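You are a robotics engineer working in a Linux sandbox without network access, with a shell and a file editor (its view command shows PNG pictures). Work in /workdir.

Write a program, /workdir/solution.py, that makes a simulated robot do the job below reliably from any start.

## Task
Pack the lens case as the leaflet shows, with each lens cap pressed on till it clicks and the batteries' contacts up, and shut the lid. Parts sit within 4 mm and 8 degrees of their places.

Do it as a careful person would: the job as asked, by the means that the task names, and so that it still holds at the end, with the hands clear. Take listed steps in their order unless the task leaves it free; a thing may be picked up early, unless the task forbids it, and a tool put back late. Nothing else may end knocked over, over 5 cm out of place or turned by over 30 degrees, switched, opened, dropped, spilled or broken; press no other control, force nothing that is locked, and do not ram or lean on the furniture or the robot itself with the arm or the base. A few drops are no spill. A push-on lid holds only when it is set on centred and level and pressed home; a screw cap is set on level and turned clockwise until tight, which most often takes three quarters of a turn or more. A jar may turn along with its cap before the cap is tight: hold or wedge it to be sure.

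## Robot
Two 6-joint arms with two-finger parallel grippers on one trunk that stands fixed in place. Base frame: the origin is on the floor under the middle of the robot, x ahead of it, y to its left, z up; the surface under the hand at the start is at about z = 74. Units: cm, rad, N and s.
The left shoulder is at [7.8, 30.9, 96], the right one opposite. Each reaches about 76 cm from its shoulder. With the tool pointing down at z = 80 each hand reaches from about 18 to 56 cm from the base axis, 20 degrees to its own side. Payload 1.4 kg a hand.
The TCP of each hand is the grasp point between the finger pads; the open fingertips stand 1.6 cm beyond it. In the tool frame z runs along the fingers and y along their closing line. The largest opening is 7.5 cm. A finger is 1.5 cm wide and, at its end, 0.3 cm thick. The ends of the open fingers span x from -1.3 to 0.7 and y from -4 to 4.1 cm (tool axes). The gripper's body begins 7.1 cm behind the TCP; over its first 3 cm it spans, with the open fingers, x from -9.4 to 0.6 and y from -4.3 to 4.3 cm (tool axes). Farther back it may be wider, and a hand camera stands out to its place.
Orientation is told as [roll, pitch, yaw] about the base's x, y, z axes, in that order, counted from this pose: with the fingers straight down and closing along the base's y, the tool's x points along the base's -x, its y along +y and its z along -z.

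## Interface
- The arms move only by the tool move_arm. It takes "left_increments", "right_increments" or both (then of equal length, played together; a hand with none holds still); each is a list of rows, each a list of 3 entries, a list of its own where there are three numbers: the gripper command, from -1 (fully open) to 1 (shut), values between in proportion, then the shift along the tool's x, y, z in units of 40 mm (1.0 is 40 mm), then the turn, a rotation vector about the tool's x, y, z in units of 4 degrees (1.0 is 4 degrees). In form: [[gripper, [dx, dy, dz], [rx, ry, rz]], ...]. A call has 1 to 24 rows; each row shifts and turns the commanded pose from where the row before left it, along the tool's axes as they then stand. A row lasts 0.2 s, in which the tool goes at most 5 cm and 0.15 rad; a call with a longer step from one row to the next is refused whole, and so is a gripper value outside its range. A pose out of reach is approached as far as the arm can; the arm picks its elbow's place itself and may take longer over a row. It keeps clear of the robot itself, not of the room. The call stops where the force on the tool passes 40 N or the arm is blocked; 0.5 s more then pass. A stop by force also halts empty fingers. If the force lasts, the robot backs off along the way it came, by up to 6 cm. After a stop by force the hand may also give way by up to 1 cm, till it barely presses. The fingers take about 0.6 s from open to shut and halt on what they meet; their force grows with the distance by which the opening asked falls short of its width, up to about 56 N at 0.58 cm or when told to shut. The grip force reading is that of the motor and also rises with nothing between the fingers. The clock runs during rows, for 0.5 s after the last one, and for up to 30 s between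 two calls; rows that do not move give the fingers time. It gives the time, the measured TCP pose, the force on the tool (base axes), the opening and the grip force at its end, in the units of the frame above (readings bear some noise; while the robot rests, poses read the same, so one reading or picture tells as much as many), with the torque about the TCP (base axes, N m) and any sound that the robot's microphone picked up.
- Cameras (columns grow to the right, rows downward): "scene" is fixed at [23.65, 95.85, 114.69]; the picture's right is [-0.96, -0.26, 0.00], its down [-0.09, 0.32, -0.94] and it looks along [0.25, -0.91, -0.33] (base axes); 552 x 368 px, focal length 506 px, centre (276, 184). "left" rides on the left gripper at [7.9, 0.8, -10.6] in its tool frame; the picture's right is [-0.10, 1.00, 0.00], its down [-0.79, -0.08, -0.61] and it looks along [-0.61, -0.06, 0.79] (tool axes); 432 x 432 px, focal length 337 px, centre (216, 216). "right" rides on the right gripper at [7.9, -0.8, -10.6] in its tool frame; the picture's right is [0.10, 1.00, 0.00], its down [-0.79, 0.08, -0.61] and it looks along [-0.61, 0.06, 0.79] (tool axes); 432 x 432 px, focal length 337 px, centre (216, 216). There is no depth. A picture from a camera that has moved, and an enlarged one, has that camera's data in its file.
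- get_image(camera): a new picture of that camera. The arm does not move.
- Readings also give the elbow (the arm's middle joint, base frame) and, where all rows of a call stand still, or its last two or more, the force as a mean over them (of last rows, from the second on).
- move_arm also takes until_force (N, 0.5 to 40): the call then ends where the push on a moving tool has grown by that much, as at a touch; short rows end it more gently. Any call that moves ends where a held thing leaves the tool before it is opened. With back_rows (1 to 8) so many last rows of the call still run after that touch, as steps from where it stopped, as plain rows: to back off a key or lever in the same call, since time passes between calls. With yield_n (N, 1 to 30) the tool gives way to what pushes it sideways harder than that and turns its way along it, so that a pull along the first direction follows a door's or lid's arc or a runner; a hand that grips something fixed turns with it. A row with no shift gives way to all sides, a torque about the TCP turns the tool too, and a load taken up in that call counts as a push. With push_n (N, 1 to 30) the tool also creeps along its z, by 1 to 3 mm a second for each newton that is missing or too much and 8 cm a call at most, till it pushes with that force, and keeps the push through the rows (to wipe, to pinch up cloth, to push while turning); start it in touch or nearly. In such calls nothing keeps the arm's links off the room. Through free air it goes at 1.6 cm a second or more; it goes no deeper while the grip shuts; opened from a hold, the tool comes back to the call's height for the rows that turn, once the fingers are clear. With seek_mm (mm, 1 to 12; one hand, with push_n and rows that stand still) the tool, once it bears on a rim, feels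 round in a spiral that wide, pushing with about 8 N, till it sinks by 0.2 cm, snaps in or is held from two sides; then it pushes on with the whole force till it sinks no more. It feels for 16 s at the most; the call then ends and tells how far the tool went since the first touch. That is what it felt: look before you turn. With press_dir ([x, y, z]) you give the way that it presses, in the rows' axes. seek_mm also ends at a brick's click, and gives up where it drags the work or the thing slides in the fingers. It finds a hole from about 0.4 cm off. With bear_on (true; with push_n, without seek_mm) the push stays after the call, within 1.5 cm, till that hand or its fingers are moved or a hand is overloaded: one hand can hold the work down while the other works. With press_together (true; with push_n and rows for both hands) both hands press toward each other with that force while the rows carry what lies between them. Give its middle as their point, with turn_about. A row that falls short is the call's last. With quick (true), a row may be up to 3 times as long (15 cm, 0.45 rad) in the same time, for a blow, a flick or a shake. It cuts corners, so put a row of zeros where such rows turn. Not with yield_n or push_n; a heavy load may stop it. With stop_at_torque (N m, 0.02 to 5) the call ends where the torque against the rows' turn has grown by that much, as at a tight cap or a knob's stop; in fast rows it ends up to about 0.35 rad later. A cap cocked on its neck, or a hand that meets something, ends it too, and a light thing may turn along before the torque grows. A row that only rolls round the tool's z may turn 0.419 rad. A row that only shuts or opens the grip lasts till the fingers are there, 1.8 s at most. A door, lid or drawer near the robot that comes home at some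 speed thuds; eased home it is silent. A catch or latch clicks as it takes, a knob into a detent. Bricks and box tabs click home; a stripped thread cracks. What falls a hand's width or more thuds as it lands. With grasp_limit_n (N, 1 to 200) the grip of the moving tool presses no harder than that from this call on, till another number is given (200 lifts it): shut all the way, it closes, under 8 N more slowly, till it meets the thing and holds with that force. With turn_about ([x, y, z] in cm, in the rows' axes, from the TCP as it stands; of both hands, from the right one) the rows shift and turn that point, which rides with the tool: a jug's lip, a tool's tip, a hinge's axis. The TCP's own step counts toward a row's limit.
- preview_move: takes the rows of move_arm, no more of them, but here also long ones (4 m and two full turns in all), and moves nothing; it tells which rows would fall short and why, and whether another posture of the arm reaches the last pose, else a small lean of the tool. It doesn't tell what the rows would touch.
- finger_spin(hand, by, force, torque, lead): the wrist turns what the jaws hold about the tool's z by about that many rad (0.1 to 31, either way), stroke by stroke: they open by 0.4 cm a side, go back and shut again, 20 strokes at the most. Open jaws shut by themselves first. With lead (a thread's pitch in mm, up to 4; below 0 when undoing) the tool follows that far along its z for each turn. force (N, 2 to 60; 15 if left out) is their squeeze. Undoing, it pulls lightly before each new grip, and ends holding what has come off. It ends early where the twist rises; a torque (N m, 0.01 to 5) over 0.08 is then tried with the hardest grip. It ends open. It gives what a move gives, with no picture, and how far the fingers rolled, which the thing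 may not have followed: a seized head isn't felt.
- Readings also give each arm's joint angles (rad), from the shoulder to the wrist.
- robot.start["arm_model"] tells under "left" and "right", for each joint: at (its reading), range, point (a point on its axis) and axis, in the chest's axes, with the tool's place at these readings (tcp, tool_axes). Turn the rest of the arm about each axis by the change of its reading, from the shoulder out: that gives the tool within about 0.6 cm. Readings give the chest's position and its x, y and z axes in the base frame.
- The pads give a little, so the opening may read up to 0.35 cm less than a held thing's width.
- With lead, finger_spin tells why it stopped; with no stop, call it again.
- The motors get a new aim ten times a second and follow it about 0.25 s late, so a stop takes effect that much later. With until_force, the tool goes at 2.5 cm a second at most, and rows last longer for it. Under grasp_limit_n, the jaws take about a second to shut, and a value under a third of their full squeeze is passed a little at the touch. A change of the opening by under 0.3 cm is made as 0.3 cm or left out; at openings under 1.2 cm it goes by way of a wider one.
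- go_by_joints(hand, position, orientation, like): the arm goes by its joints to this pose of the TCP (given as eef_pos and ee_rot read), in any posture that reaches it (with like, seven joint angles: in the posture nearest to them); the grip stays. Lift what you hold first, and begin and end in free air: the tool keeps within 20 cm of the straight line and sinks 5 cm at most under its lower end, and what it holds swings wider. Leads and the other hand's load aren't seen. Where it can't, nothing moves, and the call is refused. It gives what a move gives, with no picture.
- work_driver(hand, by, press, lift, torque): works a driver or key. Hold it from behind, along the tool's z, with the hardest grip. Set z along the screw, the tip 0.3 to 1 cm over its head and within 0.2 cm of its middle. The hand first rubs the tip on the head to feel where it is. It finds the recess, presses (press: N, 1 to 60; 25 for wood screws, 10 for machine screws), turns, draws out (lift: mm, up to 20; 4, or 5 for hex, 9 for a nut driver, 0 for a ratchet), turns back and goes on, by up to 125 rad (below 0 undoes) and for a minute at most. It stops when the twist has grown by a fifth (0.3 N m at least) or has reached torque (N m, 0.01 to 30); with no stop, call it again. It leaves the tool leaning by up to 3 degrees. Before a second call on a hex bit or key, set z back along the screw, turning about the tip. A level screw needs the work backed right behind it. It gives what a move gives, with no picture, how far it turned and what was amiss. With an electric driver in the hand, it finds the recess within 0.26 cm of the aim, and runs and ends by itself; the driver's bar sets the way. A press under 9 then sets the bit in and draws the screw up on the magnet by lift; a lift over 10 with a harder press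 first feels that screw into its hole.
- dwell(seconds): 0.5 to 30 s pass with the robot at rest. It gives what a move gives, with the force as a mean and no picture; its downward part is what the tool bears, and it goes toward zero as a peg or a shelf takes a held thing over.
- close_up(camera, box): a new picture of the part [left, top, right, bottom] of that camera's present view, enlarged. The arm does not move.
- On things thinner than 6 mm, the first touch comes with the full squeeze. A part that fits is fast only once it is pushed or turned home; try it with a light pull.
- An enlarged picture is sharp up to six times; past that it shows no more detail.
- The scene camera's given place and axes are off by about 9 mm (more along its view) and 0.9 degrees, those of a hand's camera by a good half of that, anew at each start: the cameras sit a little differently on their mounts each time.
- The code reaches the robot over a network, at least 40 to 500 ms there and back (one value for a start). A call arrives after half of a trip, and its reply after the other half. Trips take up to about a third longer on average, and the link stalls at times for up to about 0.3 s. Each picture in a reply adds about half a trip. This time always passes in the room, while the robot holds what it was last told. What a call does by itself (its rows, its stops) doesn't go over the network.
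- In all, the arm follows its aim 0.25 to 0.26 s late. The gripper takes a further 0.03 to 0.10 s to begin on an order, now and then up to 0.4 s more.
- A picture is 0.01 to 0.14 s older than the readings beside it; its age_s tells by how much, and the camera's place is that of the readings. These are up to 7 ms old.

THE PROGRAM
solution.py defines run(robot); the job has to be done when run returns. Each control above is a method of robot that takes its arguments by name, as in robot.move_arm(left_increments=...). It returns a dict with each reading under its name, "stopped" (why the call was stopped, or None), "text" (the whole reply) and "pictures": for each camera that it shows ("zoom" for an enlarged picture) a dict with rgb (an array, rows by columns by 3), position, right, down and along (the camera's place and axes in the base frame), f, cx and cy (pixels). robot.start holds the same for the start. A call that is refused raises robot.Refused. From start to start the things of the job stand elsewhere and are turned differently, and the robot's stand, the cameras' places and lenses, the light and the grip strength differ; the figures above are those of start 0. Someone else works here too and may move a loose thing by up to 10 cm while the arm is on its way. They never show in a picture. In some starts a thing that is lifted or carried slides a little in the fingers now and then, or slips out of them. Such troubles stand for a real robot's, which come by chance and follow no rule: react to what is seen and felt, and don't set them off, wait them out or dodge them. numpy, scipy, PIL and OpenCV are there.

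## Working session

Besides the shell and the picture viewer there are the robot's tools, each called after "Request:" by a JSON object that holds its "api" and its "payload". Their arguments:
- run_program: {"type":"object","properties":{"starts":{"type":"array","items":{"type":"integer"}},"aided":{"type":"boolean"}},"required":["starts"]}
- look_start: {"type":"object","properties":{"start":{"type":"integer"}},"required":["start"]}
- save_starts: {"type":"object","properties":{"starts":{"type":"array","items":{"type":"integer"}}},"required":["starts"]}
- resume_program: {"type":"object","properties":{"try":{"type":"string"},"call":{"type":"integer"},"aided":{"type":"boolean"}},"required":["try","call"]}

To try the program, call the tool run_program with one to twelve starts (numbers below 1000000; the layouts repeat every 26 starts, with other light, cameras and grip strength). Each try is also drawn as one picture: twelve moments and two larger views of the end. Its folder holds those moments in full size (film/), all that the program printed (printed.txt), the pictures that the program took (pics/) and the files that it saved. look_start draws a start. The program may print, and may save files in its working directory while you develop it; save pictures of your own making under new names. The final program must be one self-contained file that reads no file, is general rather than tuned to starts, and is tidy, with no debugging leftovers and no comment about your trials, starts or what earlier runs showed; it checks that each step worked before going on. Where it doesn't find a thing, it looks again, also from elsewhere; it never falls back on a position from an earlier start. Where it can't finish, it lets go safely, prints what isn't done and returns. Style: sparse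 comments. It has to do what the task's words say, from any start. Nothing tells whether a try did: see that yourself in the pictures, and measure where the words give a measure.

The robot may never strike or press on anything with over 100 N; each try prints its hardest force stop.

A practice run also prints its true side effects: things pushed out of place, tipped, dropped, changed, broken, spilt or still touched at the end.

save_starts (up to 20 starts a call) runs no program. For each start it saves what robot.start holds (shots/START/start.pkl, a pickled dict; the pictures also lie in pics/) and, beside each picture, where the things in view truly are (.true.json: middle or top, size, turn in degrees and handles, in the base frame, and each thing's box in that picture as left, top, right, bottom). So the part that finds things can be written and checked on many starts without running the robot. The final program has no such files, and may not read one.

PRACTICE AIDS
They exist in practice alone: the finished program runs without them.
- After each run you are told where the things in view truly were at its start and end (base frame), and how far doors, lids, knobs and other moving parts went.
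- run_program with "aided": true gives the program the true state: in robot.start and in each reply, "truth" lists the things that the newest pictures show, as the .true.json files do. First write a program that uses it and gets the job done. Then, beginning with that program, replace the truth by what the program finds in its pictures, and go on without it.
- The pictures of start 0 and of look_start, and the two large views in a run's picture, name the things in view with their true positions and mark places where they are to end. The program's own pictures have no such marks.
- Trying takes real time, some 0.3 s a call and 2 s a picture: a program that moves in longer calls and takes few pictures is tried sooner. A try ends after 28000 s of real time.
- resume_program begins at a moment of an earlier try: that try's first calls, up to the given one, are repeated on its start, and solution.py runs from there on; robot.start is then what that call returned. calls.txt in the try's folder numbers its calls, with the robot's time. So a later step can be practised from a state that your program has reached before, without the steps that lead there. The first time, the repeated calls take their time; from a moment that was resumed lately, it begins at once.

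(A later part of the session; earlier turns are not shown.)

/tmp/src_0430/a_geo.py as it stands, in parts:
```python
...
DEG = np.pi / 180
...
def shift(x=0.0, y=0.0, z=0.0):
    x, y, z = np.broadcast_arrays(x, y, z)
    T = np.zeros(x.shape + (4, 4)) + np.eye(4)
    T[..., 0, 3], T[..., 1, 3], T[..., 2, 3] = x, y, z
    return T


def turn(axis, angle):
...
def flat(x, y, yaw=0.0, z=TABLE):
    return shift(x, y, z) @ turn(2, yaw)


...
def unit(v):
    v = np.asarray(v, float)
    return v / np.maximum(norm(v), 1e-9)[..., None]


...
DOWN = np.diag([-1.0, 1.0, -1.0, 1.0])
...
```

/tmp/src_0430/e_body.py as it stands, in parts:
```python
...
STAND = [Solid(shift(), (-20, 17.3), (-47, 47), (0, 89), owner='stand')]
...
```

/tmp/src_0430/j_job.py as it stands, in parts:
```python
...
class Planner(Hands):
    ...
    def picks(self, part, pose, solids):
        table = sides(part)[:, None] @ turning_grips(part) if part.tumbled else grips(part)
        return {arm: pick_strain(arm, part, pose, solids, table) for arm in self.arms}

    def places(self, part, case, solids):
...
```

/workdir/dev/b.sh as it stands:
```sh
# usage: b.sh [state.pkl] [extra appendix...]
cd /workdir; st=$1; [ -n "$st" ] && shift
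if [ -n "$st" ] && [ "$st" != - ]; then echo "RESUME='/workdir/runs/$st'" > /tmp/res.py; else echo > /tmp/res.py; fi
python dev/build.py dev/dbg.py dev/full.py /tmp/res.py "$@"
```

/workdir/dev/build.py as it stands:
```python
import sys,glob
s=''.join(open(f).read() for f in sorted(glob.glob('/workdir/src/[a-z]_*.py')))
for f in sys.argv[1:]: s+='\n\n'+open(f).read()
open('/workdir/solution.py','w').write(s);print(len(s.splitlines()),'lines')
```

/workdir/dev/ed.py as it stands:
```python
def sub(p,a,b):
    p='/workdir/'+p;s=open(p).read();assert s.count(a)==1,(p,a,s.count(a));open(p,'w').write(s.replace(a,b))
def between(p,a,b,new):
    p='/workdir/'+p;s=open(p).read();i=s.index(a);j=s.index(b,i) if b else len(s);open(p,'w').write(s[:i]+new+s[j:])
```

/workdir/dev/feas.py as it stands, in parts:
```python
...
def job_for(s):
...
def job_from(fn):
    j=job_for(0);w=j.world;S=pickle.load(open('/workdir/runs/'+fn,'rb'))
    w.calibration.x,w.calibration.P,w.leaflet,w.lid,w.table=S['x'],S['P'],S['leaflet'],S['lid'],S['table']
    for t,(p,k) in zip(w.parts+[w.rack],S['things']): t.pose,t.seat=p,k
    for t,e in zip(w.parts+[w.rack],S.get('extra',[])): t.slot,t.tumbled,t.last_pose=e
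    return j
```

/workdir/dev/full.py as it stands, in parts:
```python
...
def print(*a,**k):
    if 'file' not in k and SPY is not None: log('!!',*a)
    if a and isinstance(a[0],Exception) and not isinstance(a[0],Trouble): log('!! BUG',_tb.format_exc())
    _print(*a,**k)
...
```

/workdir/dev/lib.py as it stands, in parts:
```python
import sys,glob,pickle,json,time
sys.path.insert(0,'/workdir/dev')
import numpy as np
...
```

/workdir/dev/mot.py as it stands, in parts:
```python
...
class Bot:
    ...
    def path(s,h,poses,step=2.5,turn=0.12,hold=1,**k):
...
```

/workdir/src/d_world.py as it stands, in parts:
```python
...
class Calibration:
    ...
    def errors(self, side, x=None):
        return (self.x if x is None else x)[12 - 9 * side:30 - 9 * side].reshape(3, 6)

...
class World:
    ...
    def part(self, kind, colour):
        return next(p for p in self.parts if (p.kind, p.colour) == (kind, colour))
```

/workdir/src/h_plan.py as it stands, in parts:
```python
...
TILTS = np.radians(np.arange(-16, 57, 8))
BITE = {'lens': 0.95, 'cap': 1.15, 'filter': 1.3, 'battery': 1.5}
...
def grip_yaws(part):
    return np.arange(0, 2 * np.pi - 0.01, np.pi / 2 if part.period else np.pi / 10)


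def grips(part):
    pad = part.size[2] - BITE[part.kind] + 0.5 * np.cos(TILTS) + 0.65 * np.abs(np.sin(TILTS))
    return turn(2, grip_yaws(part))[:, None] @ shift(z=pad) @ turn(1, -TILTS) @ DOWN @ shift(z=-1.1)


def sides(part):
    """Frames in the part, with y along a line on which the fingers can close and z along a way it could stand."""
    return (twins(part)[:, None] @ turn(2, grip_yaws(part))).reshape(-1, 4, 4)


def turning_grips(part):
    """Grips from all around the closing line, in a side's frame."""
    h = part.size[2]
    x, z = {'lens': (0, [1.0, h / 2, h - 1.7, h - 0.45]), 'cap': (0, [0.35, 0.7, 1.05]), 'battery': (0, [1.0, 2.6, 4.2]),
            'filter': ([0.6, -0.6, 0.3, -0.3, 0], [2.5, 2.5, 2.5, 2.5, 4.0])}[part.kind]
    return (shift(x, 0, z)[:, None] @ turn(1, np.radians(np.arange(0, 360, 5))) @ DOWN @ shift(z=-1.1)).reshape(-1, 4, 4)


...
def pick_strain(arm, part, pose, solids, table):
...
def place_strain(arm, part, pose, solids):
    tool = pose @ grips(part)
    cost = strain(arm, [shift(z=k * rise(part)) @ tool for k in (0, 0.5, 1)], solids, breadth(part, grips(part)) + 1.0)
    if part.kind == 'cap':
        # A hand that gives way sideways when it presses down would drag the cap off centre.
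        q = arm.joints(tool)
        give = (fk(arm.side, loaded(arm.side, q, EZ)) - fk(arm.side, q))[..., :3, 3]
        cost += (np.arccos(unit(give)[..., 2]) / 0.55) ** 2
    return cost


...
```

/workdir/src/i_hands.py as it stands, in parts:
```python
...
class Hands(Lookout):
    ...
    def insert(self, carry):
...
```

View /workdir/shots/10/pics/000_scene.png

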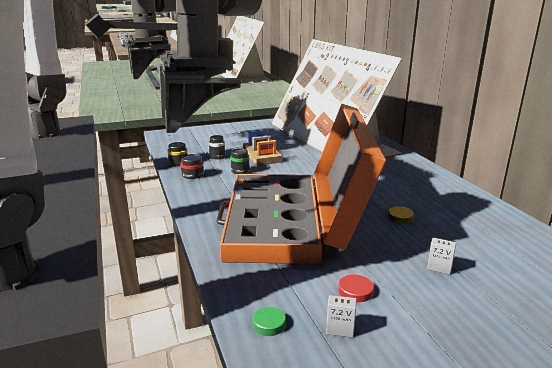

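```bash
cd /workdir; cat > /tmp/e.py <<'EOF'
import sys; sys.path.insert(0,'/workdir/dev')
from ed import *
sub('src/h_plan.py', """def grips(part):
    pad = part.size[2] - BITE[part.kind] + 0.5 * np.cos(TILTS) + 0.65 * np.abs(np.sin(TILTS))
    return turn(2, grip_yaws(part))[:, None] @ shift(z=pad) @ turn(1, -TILTS) @ DOWN @ shift(z=-1.1)
""", '''def nipping(part):
    """Marks the tilt that stands for a nip short of a cap's middle, which is only good for fetching a far one."""
    return (TILTS == TILTS[-1]) & (part.kind == 'cap')


def grips(part):
    tilts = np.where(nipping(part), 50 * DEG, TILTS)
    pad = part.size[2] - BITE[part.kind] + 0.5 * np.cos(tilts) + 0.65 * np.abs(np.sin(tilts))
    return turn(2, grip_yaws(part))[:, None] @ shift(-1.3 * nipping(part), 0, pad) @ turn(1, -tilts) @ DOWN @ shift(z=-1.1)
''')
sub('src/h_plan.py', """        cost += (np.arccos(unit(give)[..., 2]) / 0.55) ** 2
    return cost
""", """        cost += (np.arccos(unit(give)[..., 2]) / 0.55) ** 2
    return np.where(nipping(part), np.inf, cost)
""")
sub('src/j_job.py', """        table = sides(part)[:, None] @ turning_grips(part) if part.tumbled else grips(part)
        return {arm: pick_strain(arm, part, pose, solids, table) for arm in self.arms}
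""", """        table, extra = (sides(part)[:, None] @ turning_grips(part), 0) if part.tumbled else (grips(part), 3 * nipping(part))
        return {arm: pick_strain(arm, part, pose, solids, table) + extra for arm in self.arms}
""")
EOF
python /tmp/e.py; python dev/build.py; cd dev; cat > t.py <<'EOF'
from feas import *
j=job_for(10);w=j.world
for c in('yellow','white'):
  p=w.part('cap',c)
  for a,t in j.picks(p,p.pose,STAND).items(): print(c,a.name,t.min(0).round(1))
EOF
python t.py; bash par.sh sim.py 10 6
```

```text
2476 lines
yellow right [inf inf inf inf inf inf inf inf inf 5.8]
yellow left [inf inf inf inf inf inf inf inf inf inf]
white right [inf inf inf inf inf inf inf inf inf 5.9]
white left [inf inf inf inf inf inf inf inf 2.4 5.5]
10 *wL0l wL8r:1.2 rL32l:2.9 yL32l:3.2 gL40l:3.5 gC8r:1.6 rC32r:4.0 DRAG(r p4,-4 7) LID60:0.8 *yC50r LID108:0.8 DRAG(r p10,-4 9) DRAG(r p10,-4 3) LID60:0.8 *wC48l LID108:0.8 yC48r:7.0 wC24r:3.2 oF16l:1.7 bF16l:1.7 gF16l:1.7 B0r:1.3 *B56r B8r:1.5 LID0:1.1 | moved [-5. -4.] 9 t112
6 LID60:1.1 *yC48r *rC48r LID108:1.1 yL0l:1.3 rL0l:1.3 gL24l:1.7 wL32l:3.1 wC0r:1.6 yC8l:1.7 rC8l:1.7 gC16r:2.7 bF8l:1.3 oF8l:1.4 gF8l:1.4 B0r:1.3 B8r:1.4 LID0:1.5 | moved [0. 0.] 0 t10
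```

```bash
cd /workdir; bash dev/b.sh
```

```text
2648 lines
```

Request:
{"api": "run_program", "payload": {"starts": [10], "aided": true}}

```text
start 10: the program ran to its end; ended at 1024 s after 449 calls; force stops 0; side effects: none; picture: runs/046_start10/film.png
truly, at the start (base frame, cm): lens case middle [47.5, -6.5, 75.9], turned -111.0 degrees; red-ringed lens middle [37.9, 22.0, 76.4], turned 53.0 degrees; yellow-ringed lens middle [35.9, 31.5, 76.6], turned -160.0 degrees; green-ringed lens middle [49.7, 20.5, 76.7], turned -100.0 degrees; white-ringed lens middle [46.7, 32.4, 76.9], turned 99.0 degrees; orange filter middle [58.3, 25.0, 77.1], turned -90.0 degrees; blue filter middle [58.4, 33.4, 77.1], turned -90.0 degrees; grey filter middle [58.4, 29.2, 77.1], turned -90.0 degrees; camera battery middle [69.5, -32.7, 76.6], turned 135.0 degrees; camera battery middle [46.6, -40.6, 76.6], turned 150.0 degrees; red lens cap middle [53.1, -33.3, 74.7], turned -143.0 degrees; yellow lens cap middle [73.8, -14.7, 74.7], turned 128.0 degrees; green lens cap middle [37.7, -36.0, 74.7], turned 151.0 degrees; lens case lid middle [62.3, -12.2, 85.5], turned to 108.0 degrees (shut 0.0, open 108.0); filter rack middle [58.4, 29.2, 75.0], turned -90.0 degrees
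truly, at the end (base frame, cm): lens case middle [47.2, 3.1, 75.9], turned -125.0 degrees; red-ringed lens middle [57.8, 8.6, 77.2], turned -18.0 degrees; yellow-ringed lens middle [53.6, 2.6, 77.4], turned 92.0 degrees; green-ringed lens middle [49.5, -3.3, 77.5], turned 171.0 degrees; white-ringed lens middle [45.3, -9.3, 77.7], turned -26.0 degrees; orange filter middle [58.3, 25.0, 77.1], turned -90.0 degrees; blue filter middle [58.4, 33.4, 77.1], turned -90.0 degrees; grey filter middle [58.4, 29.2, 77.1], turned -90.0 degrees; camera battery middle [69.5, -32.7, 76.6], turned 135.0 degrees; camera battery middle [46.6, -40.6, 76.6], turned 150.0 degrees; red lens cap middle [57.8, 8.6, 79.2], turned -143.0 degrees; yellow lens cap middle [77.2, -13.2, 74.7], turned 161.0 degrees; green lens cap middle [49.5, -3.3, 79.9], turned 116.0 degrees; white lens cap middle [67.3, 3.2, 74.7], turned 136.0 degrees
truly, parts that move: lens case lid turns from 0 (shut) to 108 (open) degrees: 108 at the start, 65.3 to 108 on the way, 108 at the end
the red cap is not where it was thought to be
the yellow cap is not where it was thought to be
the yellow cap is not where it was thought to be
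the next step is out of reach
the next step is out of reach
the next step is out of reach
the next step is out of reach
the next step is out of reach
the next step is out of reach
Not done: pack the yellow cap, pack the white cap, pack the orange filter, pack the blue filter, pack the grey filter, pack the battery, pack the battery, shut the lid
```

```bash
cd /workdir; grep -v "  IN\|sight missed\|  hold\|  seat\|TEXT\|refit white cap" runs/046_start10/log.txt | cut -c1-250 | head -90
```

```text
[75 135s]   refit yellow cap m0.99 s1.00 moved [ 0.05 -0.04  0.29]
[75 135s]   search True [] leaflet True
[75 135s]   table [ 28.8  -42.23  76.4   35.88] cal [ 0.14  0.79 -0.07 -0.81  0.46  0.73 -0.86  0.28 -0.2   0.04 -0.31  0.    0.13 -0.13  1.36 -0.26  0.45  0.29 -0.58  0.75  0.15  3.37 -2.21  2.42  0.96 -0.27 -0.58 -0.05 -0.36 -0.    0.5   0.1   1.03
 -0.51 -0.11 -0.56]
[75 135s] MOVE drag right [10.3 -4. ] [ 0.71 -0.71] 9 from [48.36 -6.77] -111 to [ 51.55 -11.1 ] -92
[93 196s]   case [ 52.56 -10.89] -93 (array([ 53.  , -10.87]), -93)
[93 196s] MOVE drag right [10.3 -4. ] [1. 0.] 3 from [ 52.56 -10.89] -93 to [ 54.56 -10.49] -88
[107 250s]   case [ 55.59 -10.86] -86 (array([ 56.2 , -10.99]), -85)
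[107 250s] MOVE white lens left tilt 0 0 lean 0 0 cost 3.3 from [46.33 32.7 ] err 0.39 aside [34.75  4.7 ]
[111 288s]   refit white lens m0.80 s0.93 moved [-0.21 -0.05 -0.06]
[124 308s]   refit white lens m0.80 s1.00 moved [-0.09  0.01 -0.1 ]
[124 308s] MOVE white lens right tilt 24 24 lean 0 0 cost 1.7 from [34.71  4.9 ] err 0.3 SEAT
[128 320s]   refit white lens m0.76 s0.93 moved [ 0.27 -0.04 -0.08]
[148 348s] MOVE red lens right tilt 40 40 lean 0 0 cost 3.7 from [37.62 22.15] err 0.32 SEAT
[151 356s]   refit red lens m0.80 s0.92 moved [-0.02  0.32  0.02]
[169 382s] MOVE green lens left tilt 8 8 lean 0 0 cost 3.8 from [49.55 20.73] err 0.13 aside [36.82 15.17]
[173 394s]   refit green lens m0.86 s0.95 moved [-0.37 -0.08  0.02]
[186 414s]   refit green lens m0.84 s0.94 moved [ 0.05  0.05 -0.1 ]
[186 414s] MOVE green lens right tilt 24 24 lean 0 0 cost 2.4 from [36.94 15.21] err 0.46 SEAT
[190 425s]   refit green lens m0.79 s0.93 moved [0.09 0.06 0.  ]
[213 457s] MOVE yellow lens left tilt 0 0 lean 0 0 cost 3.7 from [35.43 31.73] err 0.69 aside [35.58 20.77]
[217 467s]   refit yellow lens m0.70 s0.87 moved [-0.12 -0.01 -0.22]
[230 485s]   refit yellow lens m0.83 s0.94 moved [-0.01 -0.02 -0.11]
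[230 485s] MOVE yellow lens right tilt 32 32 lean 0 0 cost 2.6 from [35.73 20.71] err 0.74 SEAT
[235 497s]   refit yellow lens m0.64 s0.80 moved [ 0.24  0.23 -0.04]
[261 533s] MOVE green cap right tilt 24 24 lean 0 0 cost 3.2 from [ 37.43 -35.67] err 0.45 SEAT
[264 539s]   refit green cap m0.99 s1.00 moved [-0.26 -0.19 -0.2 ]
[283 568s] MOVE red cap right tilt 32 32 lean 0 0 cost 4.5 from [ 52.9  -33.09] err 0.49 SEAT
[287 577s]   refit red cap m0.99 s1.00 moved [-0.33 -0.06 -0.01]
[298 590s] !! the red cap is not where it was thought to be
[298 590s] RECOVER
[307 606s]   refit red cap m0.96 s0.96 moved [-0.24 -0.31 -0.05]
[307 606s]   search True [('yellow cap', 0.73)] leaflet True
[307 606s]   search True [('yellow cap', 0.73)] leaflet True
[307 606s] MOVE red cap right tilt 32 32 lean 0 0 cost 4.5 from [ 62.24 -34.71] err 0.05 SEAT
[310 612s]   refit red cap m1.00 s1.00 moved [0.3  0.21 0.  ]
[329 647s] STOP stopped in row 24 (right hand): the arm was blocked; the commanded pose is now the measured one
[332 650s] MOVE drag right [ 3.5 -4. ] [-0.71  0.71] 11 from [ 55.78 -10.83] -86 to [49.03 -4.47] -105
[349 689s]   case [47.69 -4.79] -110 (array([48.22, -5.04]), -110)
[349 689s] MOVE drag right [ 3.5 -4. ] [0. 1.] 5 from [47.69 -4.79] -110 to [47.93 -0.6 ] -119
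[366 720s] STOP stopped in row 4 (right hand): the arm was blocked (hand on something outside); the commanded pose is now the measured one
[371 732s]   case [47.76  2.37] -125 (array([48.26,  2.35]), -125)
[371 732s] MOVE lid right 60 0.8 [ 13.   -17.6    1.57   0.6    0.    -0.2    0.58  -1.57]
[384 759s]   lid 60.0 [66.1]
[384 759s] MOVE yellow cap right tilt 50 50 lean 0 0 cost 15.3 from [ 73.85 -14.29] err 0.68 aside [37.28 25.58]
[387 766s]   refit yellow cap m0.96 s1.00 moved [-0.29 -0.34  0.28]
[398 780s] !! the yellow cap is not where it was thought to be
[398 780s] RECOVER
[403 791s]   search True [] leaflet True
[403 791s]   search True [] leaflet True
[403 791s] MOVE yellow cap right tilt 50 50 lean 0 0 cost 17.0 from [ 75.52 -13.86] err 0.23 aside [37.45 28.65]
[406 798s]   refit yellow cap m0.90 s0.97 moved [0.2  0.09 0.28]
[424 820s] !! the yellow cap is not where it was thought to be
[424 820s] RECOVER
[429 828s]   search True [('yellow cap', 0.96)] leaflet True
[429 828s]   search True [('yellow cap', 0.96)] leaflet True
[429 828s] MOVE lid right 108 0.8 [ 13.   -17.6    1.57   0.6    0.    -0.2    0.58  -1.57]
[441 852s]   lid 108.0 [108.0]
[441 852s] !! the next step is out of reach
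[441 852s] RECOVER
[442 874s] !! the next step is out of reach
[442 874s] RECOVER
[443 897s] !! the next step is out of reach
[443 897s] RECOVER
[444 928s] !! the next step is out of reach
[444 928s] RECOVER
[445 957s] !! the next step is out of reach
[445 957s] RECOVER
[446 988s] !! the next step is out of reach
[446 988s] RECOVER
[449 1024s] !! Not done: pack the yellow cap, pack the white cap, pack the orange filter, pack the blue filter, pack the grey filter, pack the battery, pack the battery, shut the lid
[449 1024s] END cpu 445
```

```bash
cd /workdir; awk '$1>=384 && $1<=426' runs/046_start10/trace.txt | cut -c1-150; awk '$1>=287 && $1<=299' runs/046_start10/trace.txt | cut -c1-150;  awk '$1>=325 && $1<=332 || $1>=360 && $1<=368' runs/046_start10/trace.txt | cut -c1-150; python - <<'EOF'
import json
last=None
for l in open('/workdir/runs/046_start10/truth.jsonl'):
    n,t,x=json.loads(l)
    for o in x:
        if o['name'] in('yellow lens cap','red lens cap'):
            k=(o['name'],o['centre'])
            if globals().get(o['name'])!=o['centre'] and n>250: print(n,t,k)
            globals()[o['name']]=o['centre']
EOF
```

```text
385 760.9 right 1 at [ 36.39   0.56 104.82] off [-0.01  0.01  0.08] F [ 0.5  0.  -0.1] w 6.8 {'grasp_limit_n': 50}
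386 766.2 right 23 at [ 68.74 -15.11  81.51] off [-0.04  0.85 -1.11] F [-2.  -0.8  0.7] w 6.8 {}
388 768.2 right 6 at [ 71.03 -15.16  78.  ] off [0.27 0.39 0.2 ] F [ 3.8  1.1 -0.7] w 6.8 {}
389 769.1 right 2 at [ 70.67 -15.5   77.37] off [-0.08  0.05 -0.45] F [ 1.1  1.1 -0.6] w 6.8 {}
390 770.1 right 2 at [ 70.63 -15.62  77.35] off [-0.12 -0.08 -0.47] F [ 0.9  0.  -1.5] w 6.8 {}
391 771.1 right 2 at [ 70.67 -15.63  77.56] off [-0.08 -0.09 -0.25] F [-0.2  0.3 -3.3] w 6.8 {}
392 772.5 right 4 at [ 71.87 -15.27  77.03] off [0.32 0.01 0.99] F [-3.6 -0.7  0.4] w 6.8 {}
393 773.7 right 3 at [ 71.63 -15.16  76.39] off [0.09 0.12 0.34] F [0.3 0.2 1.1] w 6.8 {}
394 774.7 right 1 at [ 71.3  -15.28  75.72] off [-0.24 -0.02 -0.44] F [-10.8  -2.4   2.5] w 6.8 {}
395 775.7 right 2 at [ 71.41 -15.27  75.86] off [-0.11  0.02 -0.21] F [-3.7 -0.6  0.1] w 6.8 {}
396 776.5 right 1 at [ 71.52 -15.25  76.13] off [0.02 0.04 0.12] F [-4.2 -1.2  0.1] w 6.8 {}
397 778.7 right 6 at [ 71.57 -15.31  76.01] off [ 0.04 -0.06 -0.11] F [ 1.2  0.  -0.2] w 0.0 {}
398 780.3 right 3 at [ 71.46 -15.29  75.78] off [-0.06 -0.04 -0.35] F [1.2 0.2 0.6] w 6.81 {}
399 781.3 right 2 at [ 71.49 -15.34  75.75] off [ 0.03 -0.05 -0.03] F [-1.6 -1.2  0.7] w 6.81 {}
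400 783.1 right 6 at [ 71.37 -15.53  77.64] off [-0.12 -0.2  -1.12] F [12.9  4.2 -2.8] w 6.81 {}
401 785.9 right 11 at [ 67.39 -17.01  86.03] off [-0.35 -0.32  0.04] F [ 2.7 -0.2 -0.1] w 6.81 {}
402 790.9 right 20 at [ 56.99 -10.41  96.53] off [-0.22 -0.37 -0.23] F [1.1 0.8 0.4] w 6.81 {}
404 793.0 right 1 at [ 56.99 -10.41  96.54] off [ 0.   -0.    0.01] F [ 0.6  0.2 -1.1] w 6.81 {'grasp_limit_n': 50}
405 797.6 right 20 at [ 70.47 -15.04  83.69] off [0.01 0.47 1.09] F [-2.1 -1.1  0.6] w 6.81 {}
407 800.0 right 8 at [ 72.91 -14.52  77.3 ] off [ 0.01  0.18 -0.52] F [-7.5 -2.   0.7] w 6.81 {}
408 801.0 right 2 at [ 72.77 -14.69  77.19] off [-0.13  0.01 -0.63] F [15.4  3.9 -2.8] w 6.81 {}
409 802.2 right 2 at [ 72.97 -14.74  78.03] off [ 0.07 -0.05  0.22] F [14.6  4.2 -3.6] w 6.81 {}
410 803.8 right 5 at [ 75.02 -14.04  79.22] off [1.28 0.38 3.23] F [-11.9  -3.1   2.4] w 6.81 {}
411 805.4 right 5 at [ 73.87 -14.2   76.14] off [0.18 0.24 0.08] F [-10.1  -2.6   6.2] w 6.81 {}
412 806.1 right 1 at [ 72.4  -14.63  73.94] off [-1.28 -0.25 -2.21] F [9.3 2.1 1.4] w 6.81 {}
413 807.1 right 2 at [ 73.16 -14.55  75.68] off [-0.51 -0.12 -0.41] F [8.3 2.7 3.8] w 6.81 {}
414 808.1 right 2 at [ 73.3  -14.49  75.65] off [-0.37 -0.05 -0.43] F [-3.8 -0.8  4.4] w 6.81 {}
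415 809.1 right 2 at [ 74.17 -14.31  76.65] off [0.46 0.12 0.61] F [-10.4  -2.4   3.1] w 6.81 {}
416 810.3 right 2 at [ 73.62 -14.55  75.72] off [-0.06 -0.12 -0.35] F [4.1 0.4 0.2] w 6.81 {}
417 811.1 right 1 at [ 73.67 -14.4   75.61] off [ 0.    0.07 -0.36] F [-8.4 -1.   2.3] w 6.81 {}
418 812.1 right 2 at [ 73.55 -14.36  75.66] off [-0.13  0.08 -0.41] F [5.7 2.8 3.8] w 6.8 {}
419 813.1 right 2 at [ 73.58 -14.48  75.7 ] off [-0.1  -0.04 -0.37] F [3.3 1.1 1.3] w 6.8 {}
420 813.9 right 1 at [ 73.54 -14.45  75.67] off [-0.12  0.   -0.3 ] F [-7.8 -2.1  1.5] w 6.81 {}
421 814.9 right 2 at [ 73.06 -14.56  74.81] off [-0.6  -0.12 -1.28] F [8.2 2.2 0.1] w 6.81 {}
422 816.1 right 3 at [ 73.61 -14.58  76.09] off [-0.08 -0.15  0.03] F [-0.4 -0.4  1.2] w 6.81 {}
423 818.3 right 6 at [ 73.84 -14.55  76.21] off [0.22 0.03 0.13] F [5.3 1.4 0.2] w 0.0 {}
424 819.9 right 3 at [ 73.68 -14.61  75.84] off [ 0.07 -0.03 -0.25] F [ 6.3  1.5 -1.1] w 6.79 {}
425 820.8 right 2 at [ 73.87 -14.55  76.12] off [0.18 0.06 0.29] F [-8.3 -1.3  1.5] w 6.79 {}
426 822.8 right 7 at [ 73.96 -14.57  79.31] off [ 0.09 -0.03  0.19] F [ 0.5  0.2 -0.9] w 6.79 {}
288 579.0 right 8 at [ 50.8  -34.08  78.39] off [-0.75 -0.62  0.7 ] F [-1.1  1.   0.4] w 7.19 {}
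289 580.2 right 3 at [ 51.24 -33.52  77.53] off [-0.31 -0.04 -0.17] F [-1.4  1.3  0.9] w 7.19 {}
290 581.0 right 1 at [ 51.57 -33.53  77.62] off [ 0.1  -0.03  0.09] F [-1.2 -0.1  0. ] w 7.19 {}
291 582.4 right 4 at [ 51.67 -33.33  75.69] off [-0.35 -0.   -0.27] F [-1.4 -0.4  0.8] w 7.19 {}
292 583.4 right 2 at [ 52.29 -33.41  76.04] off [ 0.27 -0.07  0.1 ] F [-2.3  0.2  0.3] w 7.19 {}
293 584.2 right 1 at [ 52.22 -33.31  75.99] off [0.14 0.05 0.02] F [ 0.4 -1.2  0.3] w 7.19 {}
294 585.0 right 1 at [ 51.79 -33.29  75.68] off [-0.14  0.09 -0.3 ] F [1.6 1.  0.3] w 7.19 {}
295 585.7 right 1 at [ 51.91 -33.31  75.77] off [-0.19  0.11 -0.4 ] F [-6.2  1.6  2.1] w 7.19 {}
296 586.5 right 1 at [ 52.08 -33.28  75.96] off [-0.11  0.16 -0.34] F [-0.6  0.3 -0.7] w 7.19 {}
297 588.7 right 6 at [ 52.18 -33.29  76.02] off [ 0.1  -0.    0.06] F [ 0.5 -0.1  0. ] w 0.0 {}
298 590.3 right 3 at [ 52.18 -33.26  76.02] off [0.1  0.03 0.06] F [ 0.2 -0.8  0.2] w 7.24 {}
299 591.3 right 2 at [ 52.21 -33.3   76.05] off [ 0.03 -0.04  0.03] F [-1.3  0.2 -0.7] w 7.24 {}
325 632.8 right 5 at [58.93 -0.   82.3 ] off [-0.03  0.    0.19] F [-1.7 -0.9  0. ] w 5.38 {}
326 634.8 right 7 at [59.06  0.04 81.78] off [0.09 0.04 0.63] F [-2.8 -1.3 -0.3] w 5.38 {}
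327 637.4 right 10 at [58.52 -0.17 80.59] off [1.46 0.97 2.16] F [-1.1 -1.1  1. ] w 5.38 {}
328 640.8 right 14 at [58.18 -0.06 80.16] off [3.78 2.61 6.63] F [2.2 1.4 9.4] w 5.38 {}
329 646.7 right 24 at [58.45  0.01 80.49] off [6.17 3.86 9.57] F [-9.7 -6.2 -1.8] w 5.38 {}
330 647.7 right 2 at [58.41  0.01 80.37] off [-0.03 -0.    0.06] F [-3.1 -4.2  1.5] w 5.38 {}
331 648.9 right 2 at [58.41  0.02 80.37] off [-0.03  0.01  0.06] F [-2.6 -1.9  0.7] w 6.38 {}
332 650.5 right 5 at [58.17 -0.06 83.47] off [-0.23 -0.06 -0.93] F [-0.8  0.5  0.9] w 6.38 {}
360 709.8 right 6 at [42.43 -5.03 78.5 ] off [-0.47 -3.71  0.4 ] F [-1.1 -7.6  0.2] w 0.0 {}
361 711.6 right 6 at [42.44 -4.69 78.58] off [-0.71 -5.78 -0.16] F [ -0.9 -10.6  -0.1] w 0.0 {}
362 713.4 right 6 at [42.03 -1.81 78.72] off [-1.28 -5.07 -0.63] F [ 4.5 -3.2 -0.7] w 0.0 {}
363 715.0 right 5 at [41.97 -1.78 78.69] off [-0.98 -3.85  0.3 ] F [-2.4 -7.9 -0.1] w 0.0 {}
364 716.4 right 4 at [42.   -1.69 78.7 ] off [-1.05 -4.9  -0.04] F [-2.4 -9.6  0. ] w 0.0 {}
365 717.8 right 4 at [42.02 -1.65 78.73] off [-1.1  -5.83 -0.32] F [  0.1 -10.3   0.6] w 0.0 {}
366 719.7 right 4 at [41.47 -2.83 78.69] off [-1.69 -7.89 -0.73] F [-1.6 -1.8  0.1] w 0.0 {}
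367 724.1 right 19 at [42.49  3.46 78.77] off [-0.8  -4.63 -1.84] F [-4.1 -9.8  1.6] w 0.0 {}
368 726.5 right 9 at [42.46  3.14 78.59] off [-0.03  0.17 -0.18] F [0.6 0.5 0.4] w 0.0 {}
288 579.0 ('red lens cap', [62.9, -34.7, 74.7])
316 619.6 ('red lens cap', [63.0, -34.6, 74.7])
317 621.4 ('red lens cap', [63.0, -34.6, 76.2])
319 627.9 ('red lens cap', [58.7, 1.4, 81.5])
322 630.2 ('red lens cap', [59.6, 0.3, 81.6])
325 632.8 ('red lens cap', [59.6, 0.0, 81.0])
326 634.8 ('red lens cap', [59.8, 0.1, 80.5])
327 637.4 ('red lens cap', [59.3, -0.1, 79.4])
328 640.8 ('red lens cap', [59.3, -0.1, 79.3])
329 646.7 ('red lens cap', [59.4, 0.0, 79.3])
330 647.7 ('red lens cap', [59.4, 0.0, 79.2])
344 676.9 ('red lens cap', [59.3, 0.1, 79.2])
345 680.7 ('red lens cap', [56.3, 3.1, 79.2])
346 682.1 ('red lens cap', [55.9, 3.5, 79.2])
347 684.3 ('red lens cap', [55.8, 3.5, 79.2])
361 711.6 ('red lens cap', [55.9, 3.6, 79.2])
362 713.4 ('red lens cap', [56.2, 5.4, 79.2])
367 724.1 ('red lens cap', [57.8, 8.6, 79.2])
397 778.7 ('yellow lens cap', [75.8, -13.9, 74.7])
423 818.3 ('yellow lens cap', [77.2, -13.2, 74.7])
```

```bash
cd /workdir; cat > /tmp/e.py <<'EOF'
import sys; sys.path.insert(0,'/workdir/dev')
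from ed import *
between('src/h_plan.py', 'def nipping(part):', 'def sides(part):', '''def grips(part):
    """A cap's steepest grip stops short of the camera touching the table, and takes it with the very fingertips."""
    tilts = np.minimum(TILTS, 50.5 * DEG) if part.kind == 'cap' else TILTS
    pad = part.size[2] - BITE[part.kind] + 0.5 * np.cos(tilts) + 0.65 * np.abs(np.sin(tilts))
    return turn(2, grip_yaws(part))[:, None] @ shift(-0.25 * (tilts < TILTS), 0, pad) @ turn(1, -tilts) @ DOWN @ shift(z=-1.1)


''')
sub('src/h_plan.py', "    return np.where(nipping(part), np.inf, cost)\n", "    return cost\n")
sub('src/j_job.py', """        table, extra = (sides(part)[:, None] @ turning_grips(part), 0) if part.tumbled else (grips(part), 3 * nipping(part))
        return {arm: pick_strain(arm, part, pose, solids, table) + extra for arm in self.arms}
""","""        table = sides(part)[:, None] @ turning_grips(part) if part.tumbled else grips(part)
        return {arm: pick_strain(arm, part, pose, solids, table) for arm in self.arms}
""")
EOF
python /tmp/e.py; sed -n 14,30p src/h_plan.py; python dev/build.py; cd dev; cat > t.py <<'EOF'
from feas import *
import glob
for d in sorted(glob.glob('/workdir/runs/03[0-9]_*'))+sorted(glob.glob('/workdir/runs/046*')):
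    fs=sorted(glob.glob(d+'/state*.pkl'))
    if not fs: continue
    try: j=job_from(fs[0][len('/workdir/runs/'):])
    except Exception as e: continue
    p=j.world.part('cap','yellow');p.tumbled=False;a=j.arms[0];best=None
    u=unit([67.8,15.3])
    for r in np.arange(66,74,.1):
        t=pick_strain(a,p,flat(*(np.array([6,-30])+u*r)),STAND,grips(p))
        if np.isfinite(t.min()): best=r
    print(d[14:],round(best,1),j.world.calibration.errors(-1)[1][:3].round(1),end=' | ')
EOF
python t.py
```

```text
def grip_yaws(part):
    return np.arange(0, 2 * np.pi - 0.01, np.pi / 2 if part.period else np.pi / 10)


def grips(part):
    """A cap's steepest grip stops short of the camera touching the table, and takes it with the very fingertips."""
    tilts = np.minimum(TILTS, 50.5 * DEG) if part.kind == 'cap' else TILTS
    pad = part.size[2] - BITE[part.kind] + 0.5 * np.cos(tilts) + 0.65 * np.abs(np.sin(tilts))
    return turn(2, grip_yaws(part))[:, None] @ shift(-0.25 * (tilts < TILTS), 0, pad) @ turn(1, -tilts) @ DOWN @ shift(z=-1.1)


def sides(part):
    """Frames in the part, with y along a line on which the fingers can close and z along a way it could stand."""
    return (twins(part)[:, None] @ turn(2, grip_yaws(part))).reshape(-1, 4, 4)


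2472 lines
031_start8 70.4 [ 0.4  0.1 -0.1] | 032_start20 70.0 [ 0.  -0.1 -0.3] | 034_start13 70.1 [ 0.1 -0.1 -0.5] | 034_start16 69.7 [-0.2 -0.1 -0.3] | 034_start17 68.9 [-1.  -0.2  0. ] | 034_start18 68.9 [-1.1  0.  -0.1] | 034_start19 70.8 [ 0.9 -0.3 -0.3] | 034_start21 70.3 [ 0.4 -0.1 -0. ] | 034_start22 70.1 [ 0.1  0.  -0.3] | 034_start9 69.4 [-0.5 -0.3 -0.4] | 037_start1 70.7 [ 0.8  0.  -0.5] | 046_start10 70.5 [ 0.6 -0.3 -0.5] | 
```

```bash
cd /workdir; ls runs/046_start10/*.pkl | tr '\n' ' '; bash dev/b.sh 046_start10/state384.pkl
```

```text
runs/046_start10/state107.pkl runs/046_start10/state124.pkl runs/046_start10/state148.pkl runs/046_start10/state169.pkl runs/046_start10/state186.pkl runs/046_start10/state213.pkl runs/046_start10/state230.pkl runs/046_start10/state261.pkl runs/046_start10/state283.pkl runs/046_start10/state307.pkl runs/046_start10/state332.pkl runs/046_start10/state349.pkl runs/046_start10/state371.pkl runs/046_start10/state384.pkl runs/046_start10/state403.pkl runs/046_start10/state429.pkl runs/046_start10/state441.pkl runs/046_start10/state442.pkl runs/046_start10/state443.pkl runs/046_start10/state444.pkl runs/046_start10/state445.pkl runs/046_start10/state446.pkl runs/046_start10/state75.pkl runs/046_start10/state93.pkl 2644 lines
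```

Request:
{"api": "resume_program", "payload": {"try": "046_start10", "call": 384, "aided": true}}

```text
start 10: the program ran to its end; ended at 1943 s after 1058 calls; force stops 1, the hardest at 40 N; side effects: none; picture: runs/047_start10/film.png
truly, at the start (base frame, cm): lens case middle [47.5, -6.5, 75.9], turned -111.0 degrees; red-ringed lens middle [37.9, 22.0, 76.4], turned 53.0 degrees; yellow-ringed lens middle [35.9, 31.5, 76.6], turned -160.0 degrees; green-ringed lens middle [49.7, 20.5, 76.7], turned -100.0 degrees; white-ringed lens middle [46.7, 32.4, 76.9], turned 99.0 degrees; orange filter middle [58.3, 25.0, 77.1], turned -90.0 degrees; blue filter middle [58.4, 33.4, 77.1], turned -90.0 degrees; grey filter middle [58.4, 29.2, 77.1], turned -90.0 degrees; camera battery middle [69.5, -32.7, 76.6], turned 135.0 degrees; camera battery middle [46.6, -40.6, 76.6], turned 150.0 degrees; red lens cap middle [53.1, -33.3, 74.7], turned -143.0 degrees; yellow lens cap middle [73.8, -14.7, 74.7], turned 128.0 degrees; green lens cap middle [37.7, -36.0, 74.7], turned 151.0 degrees; lens case lid middle [62.3, -12.2, 85.5], turned to 108.0 degrees (shut 0.0, open 108.0); filter rack middle [58.4, 29.2, 75.0], turned -90.0 degrees
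truly, at the end (base frame, cm): lens case middle [42.1, -10.5, 75.9], turned -101.0 degrees; red-ringed lens middle [49.6, -1.0, 77.2], turned 6.0 degrees; yellow-ringed lens middle [48.2, -8.1, 77.4], turned 116.0 degrees; green-ringed lens middle [46.7, -15.3, 77.5], turned -164.0 degrees; orange filter middle [41.9, 1.3, 77.3], turned -100.0 degrees; blue filter middle [41.1, -2.7, 77.3], turned -101.0 degrees; grey filter middle [40.3, -6.6, 77.3], turned -101.0 degrees; camera battery middle [37.6, -20.1, 77.4], turned 79.0 degrees; red lens cap middle [49.6, -1.0, 79.2], turned -119.0 degrees; yellow lens cap middle [48.2, -8.1, 79.6], turned 135.0 degrees; green lens cap middle [46.7, -15.3, 79.9], turned 141.0 degrees
truly, parts that move: lens case lid turns from 0 (shut) to 108 (open) degrees: 108 at the start, -0 to 108 on the way, -0 at the end
the white cap is not where it was thought to be
the right arm was stopped on its way
the right arm was stopped on its way
the right arm was stopped on its way
the right arm was stopped on its way
The case is packed and shut.
```

```bash
cd /workdir; grep -v "  IN\|sight missed\|  hold\|  seat\|TEXT\|refit white cap" runs/047_start10/log.txt | cut -c1-250 | head -90
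```

```text
[384 0s] MOVE yellow cap right tilt 50 50 lean 0 0 cost 9.8 from [ 73.85 -14.29] err 0.68 aside [38.44 23.73]
[397 776s]   retook 4 elbow 0.79
[397 776s]   refit yellow cap m0.68 s1.00 moved [-0.1  -0.33  0.21]
[412 791s]   retook 4 elbow 0.49
[424 809s]   retook 4 elbow 1.09
[439 826s]   retook 4 elbow 1.29
[439 826s]   refit yellow cap m1.00 s1.00 moved [ 0.04 -0.11  0.15]
[439 826s] MOVE lid right 108 0.8 [ 13.   -17.6    1.57   0.6    0.    -0.2    0.58  -1.57]
[458 852s]   retook 4 elbow 0.75
[458 852s]   lid 108.0 [108.0]
[458 852s] MOVE drag right [10.3 -4. ] [-0.38 -0.92] 7 from [47.76  2.37] -125 to [43.94 -2.66] -115
[470 872s]   retook 4 elbow 0.94
[490 902s]   retook 4 elbow 1.32
[490 902s]   case [43.52 -4.57] -114 (array([43.79, -4.73]), -114)
[490 902s] MOVE drag right [10.3 -4. ] [-0. -1.] 7 from [43.52 -4.57] -114 to [ 41.79 -10.15] -102
[502 916s]   retook 4 elbow 1.62
[527 948s]   retook 4 elbow 1.05
[527 948s]   case [43.43 -8.68] -105 (array([44.16, -8.71]), -104)
[527 948s] MOVE drag right [10.3 -4. ] [-0.38 -0.92] 3 from [43.43 -8.68] -105 to [ 41.89 -11.18] -102
[539 963s]   retook 4 elbow 1.63
[560 992s]   retook 4 elbow 1.49
[560 992s]   case [ 42.42 -10.74] -102 (array([ 43.27, -10.77]), -102)
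[560 992s] MOVE lid right 60 0.8 [ 13.   -17.6    1.57   0.     0.    -0.6    0.58  -1.57]
[583 1031s]   retook 4 elbow 1.18
[594 1040s]   retook 4 elbow 1.40
[594 1040s]   lid 60.0 [55.9]
[594 1040s] MOVE white cap left tilt 50 50 lean 0 0 cost 10.1 from [67.16  2.97] err 0.73 aside [41.   12.27]
[608 1059s]   retook 4 elbow 0.89
[608 1059s] !! the white cap is not where it was thought to be
[608 1059s] RECOVER
[622 1074s]   retook 4 elbow 0.41
[633 1084s]   retook 4 elbow 0.46
[643 1091s]   retook 4 elbow 0.46
[643 1091s]   search True [('yellow cap', 0.73), ('orange filter', 0.78), ('battery', 0.76)] leaflet True
[643 1091s]   search True [('yellow cap', 0.73), ('orange filter', 0.78), ('battery', 0.76)] leaflet True
[643 1091s] MOVE white cap left tilt 48 48 lean 0 0 cost 10.3 from [66.95  3.25] err 0.49 aside [41.78 11.38]
[655 1106s]   retook 4 elbow 0.78
[669 1120s]   retook 4 elbow 0.40
[680 1133s]   retook 4 elbow 2.09
[695 1150s]   retook 4 elbow 2.16
[695 1150s] MOVE lid right 108 0.8 [ 13.   -17.6    1.57   0.     0.    -0.6    0.58  -1.57]
[719 1190s]   retook 4 elbow 1.11
[719 1190s]   lid 108.0 [108.0]
[719 1190s] MOVE yellow cap left tilt 24 24 lean 0 0 cost 3.8 from [38.6  24.12] err 0.73 SEAT
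[733 1210s]   retook 4 elbow 2.04
[733 1210s]   refit yellow cap m0.98 s1.00 moved [-0.17 -0.25 -0.04]
[749 1225s]   retook 4 elbow 2.05
[760 1238s]   retook 4 elbow 0.32
[770 1245s]   retook 4 elbow 0.32
[782 1255s]   retook 4 elbow 0.36
[792 1262s]   retook 4 elbow 0.36
[800 1278s] STOP stopped in row 1 (left hand): the arm was blocked (hand on something outside); the commanded pose is now the measured one
[801 1280s] MOVE white cap right tilt 16 16 lean 0 0 cost 3.0 from [42.44 11.11] err 0.42 SEAT
[806 1291s] !! the right arm was stopped on its way
[806 1291s] RECOVER
[807 1292s] MOVE white cap right tilt 16 16 lean 0 0 cost 3.0 from [42.44 11.11] err 0.42 SEAT
[811 1297s] !! the right arm was stopped on its way
[811 1297s] RECOVER
[812 1298s] MOVE white cap right tilt 16 16 lean 0 0 cost 3.0 from [42.44 11.11] err 0.42 SEAT
[816 1303s] !! the right arm was stopped on its way
[816 1303s] RECOVER
[817 1304s] MOVE white cap right tilt 24 24 lean 0 0 cost 3.7 from [42.44 11.11] err 0.42 SEAT
[819 1311s] STOP stopped in row 19 (right hand): the force on the tool passed its limit at 40 N (the readings are from after the stop); the command
[819 1311s] !! the right arm was stopped on its way
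[819 1311s] RECOVER
[822 1315s] MOVE white cap right tilt 24 24 lean 0 0 cost 3.7 from [42.44 11.11] err 0.14 SEAT
[834 1331s]   retook 4 elbow 0.86
[848 1345s]   retook 4 elbow 0.83
[860 1359s]   retook 4 elbow 1.49
[870 1366s]   retook 4 elbow 1.49
[882 1375s]   retook 4 elbow 1.50
[892 1382s]   retook 4 elbow 1.50
[899 1395s] MOVE grey filter left tilt 16 16 lean 0 0 cost 2.0 from [58.25 29.38] err 0.4 SEAT
[912 1412s]   retook 4 elbow 0.57
[912 1412s]   refit rack m0.81 s0.97 moved [-0.21 -0.11  0.15]
[927 1427s]   retook 4 elbow 0.53
[939 1443s]   retook 4 elbow 0.62
[949 1450s]   retook 4 elbow 0.62
[961 1460s]   retook 4 elbow 0.73
[971 1467s]   retook 4 elbow 0.73
[987 1486s]   retook 4 elbow 0.75
[987 1486s] MOVE blue filter left tilt 16 16 lean 0 0 cost 1.9 from [58.07 33.47] err 0.23 SEAT
[999 1498s]   retook 4 elbow 0.58
[999 1498s]   refit rack m0.65 s0.92 moved [0.05 0.09 0.14]
[1014 1514s]   retook 4 elbow 0.48
[1025 1528s]   retook 4 elbow 0.90
[1035 1534s]   retook 4 elbow 0.90
[1047 1544s]   retook 4 elbow 0.96
[1057 1551s]   retook 4 elbow 0.96
[1079 1575s]   retook 4 elbow 1.01
```

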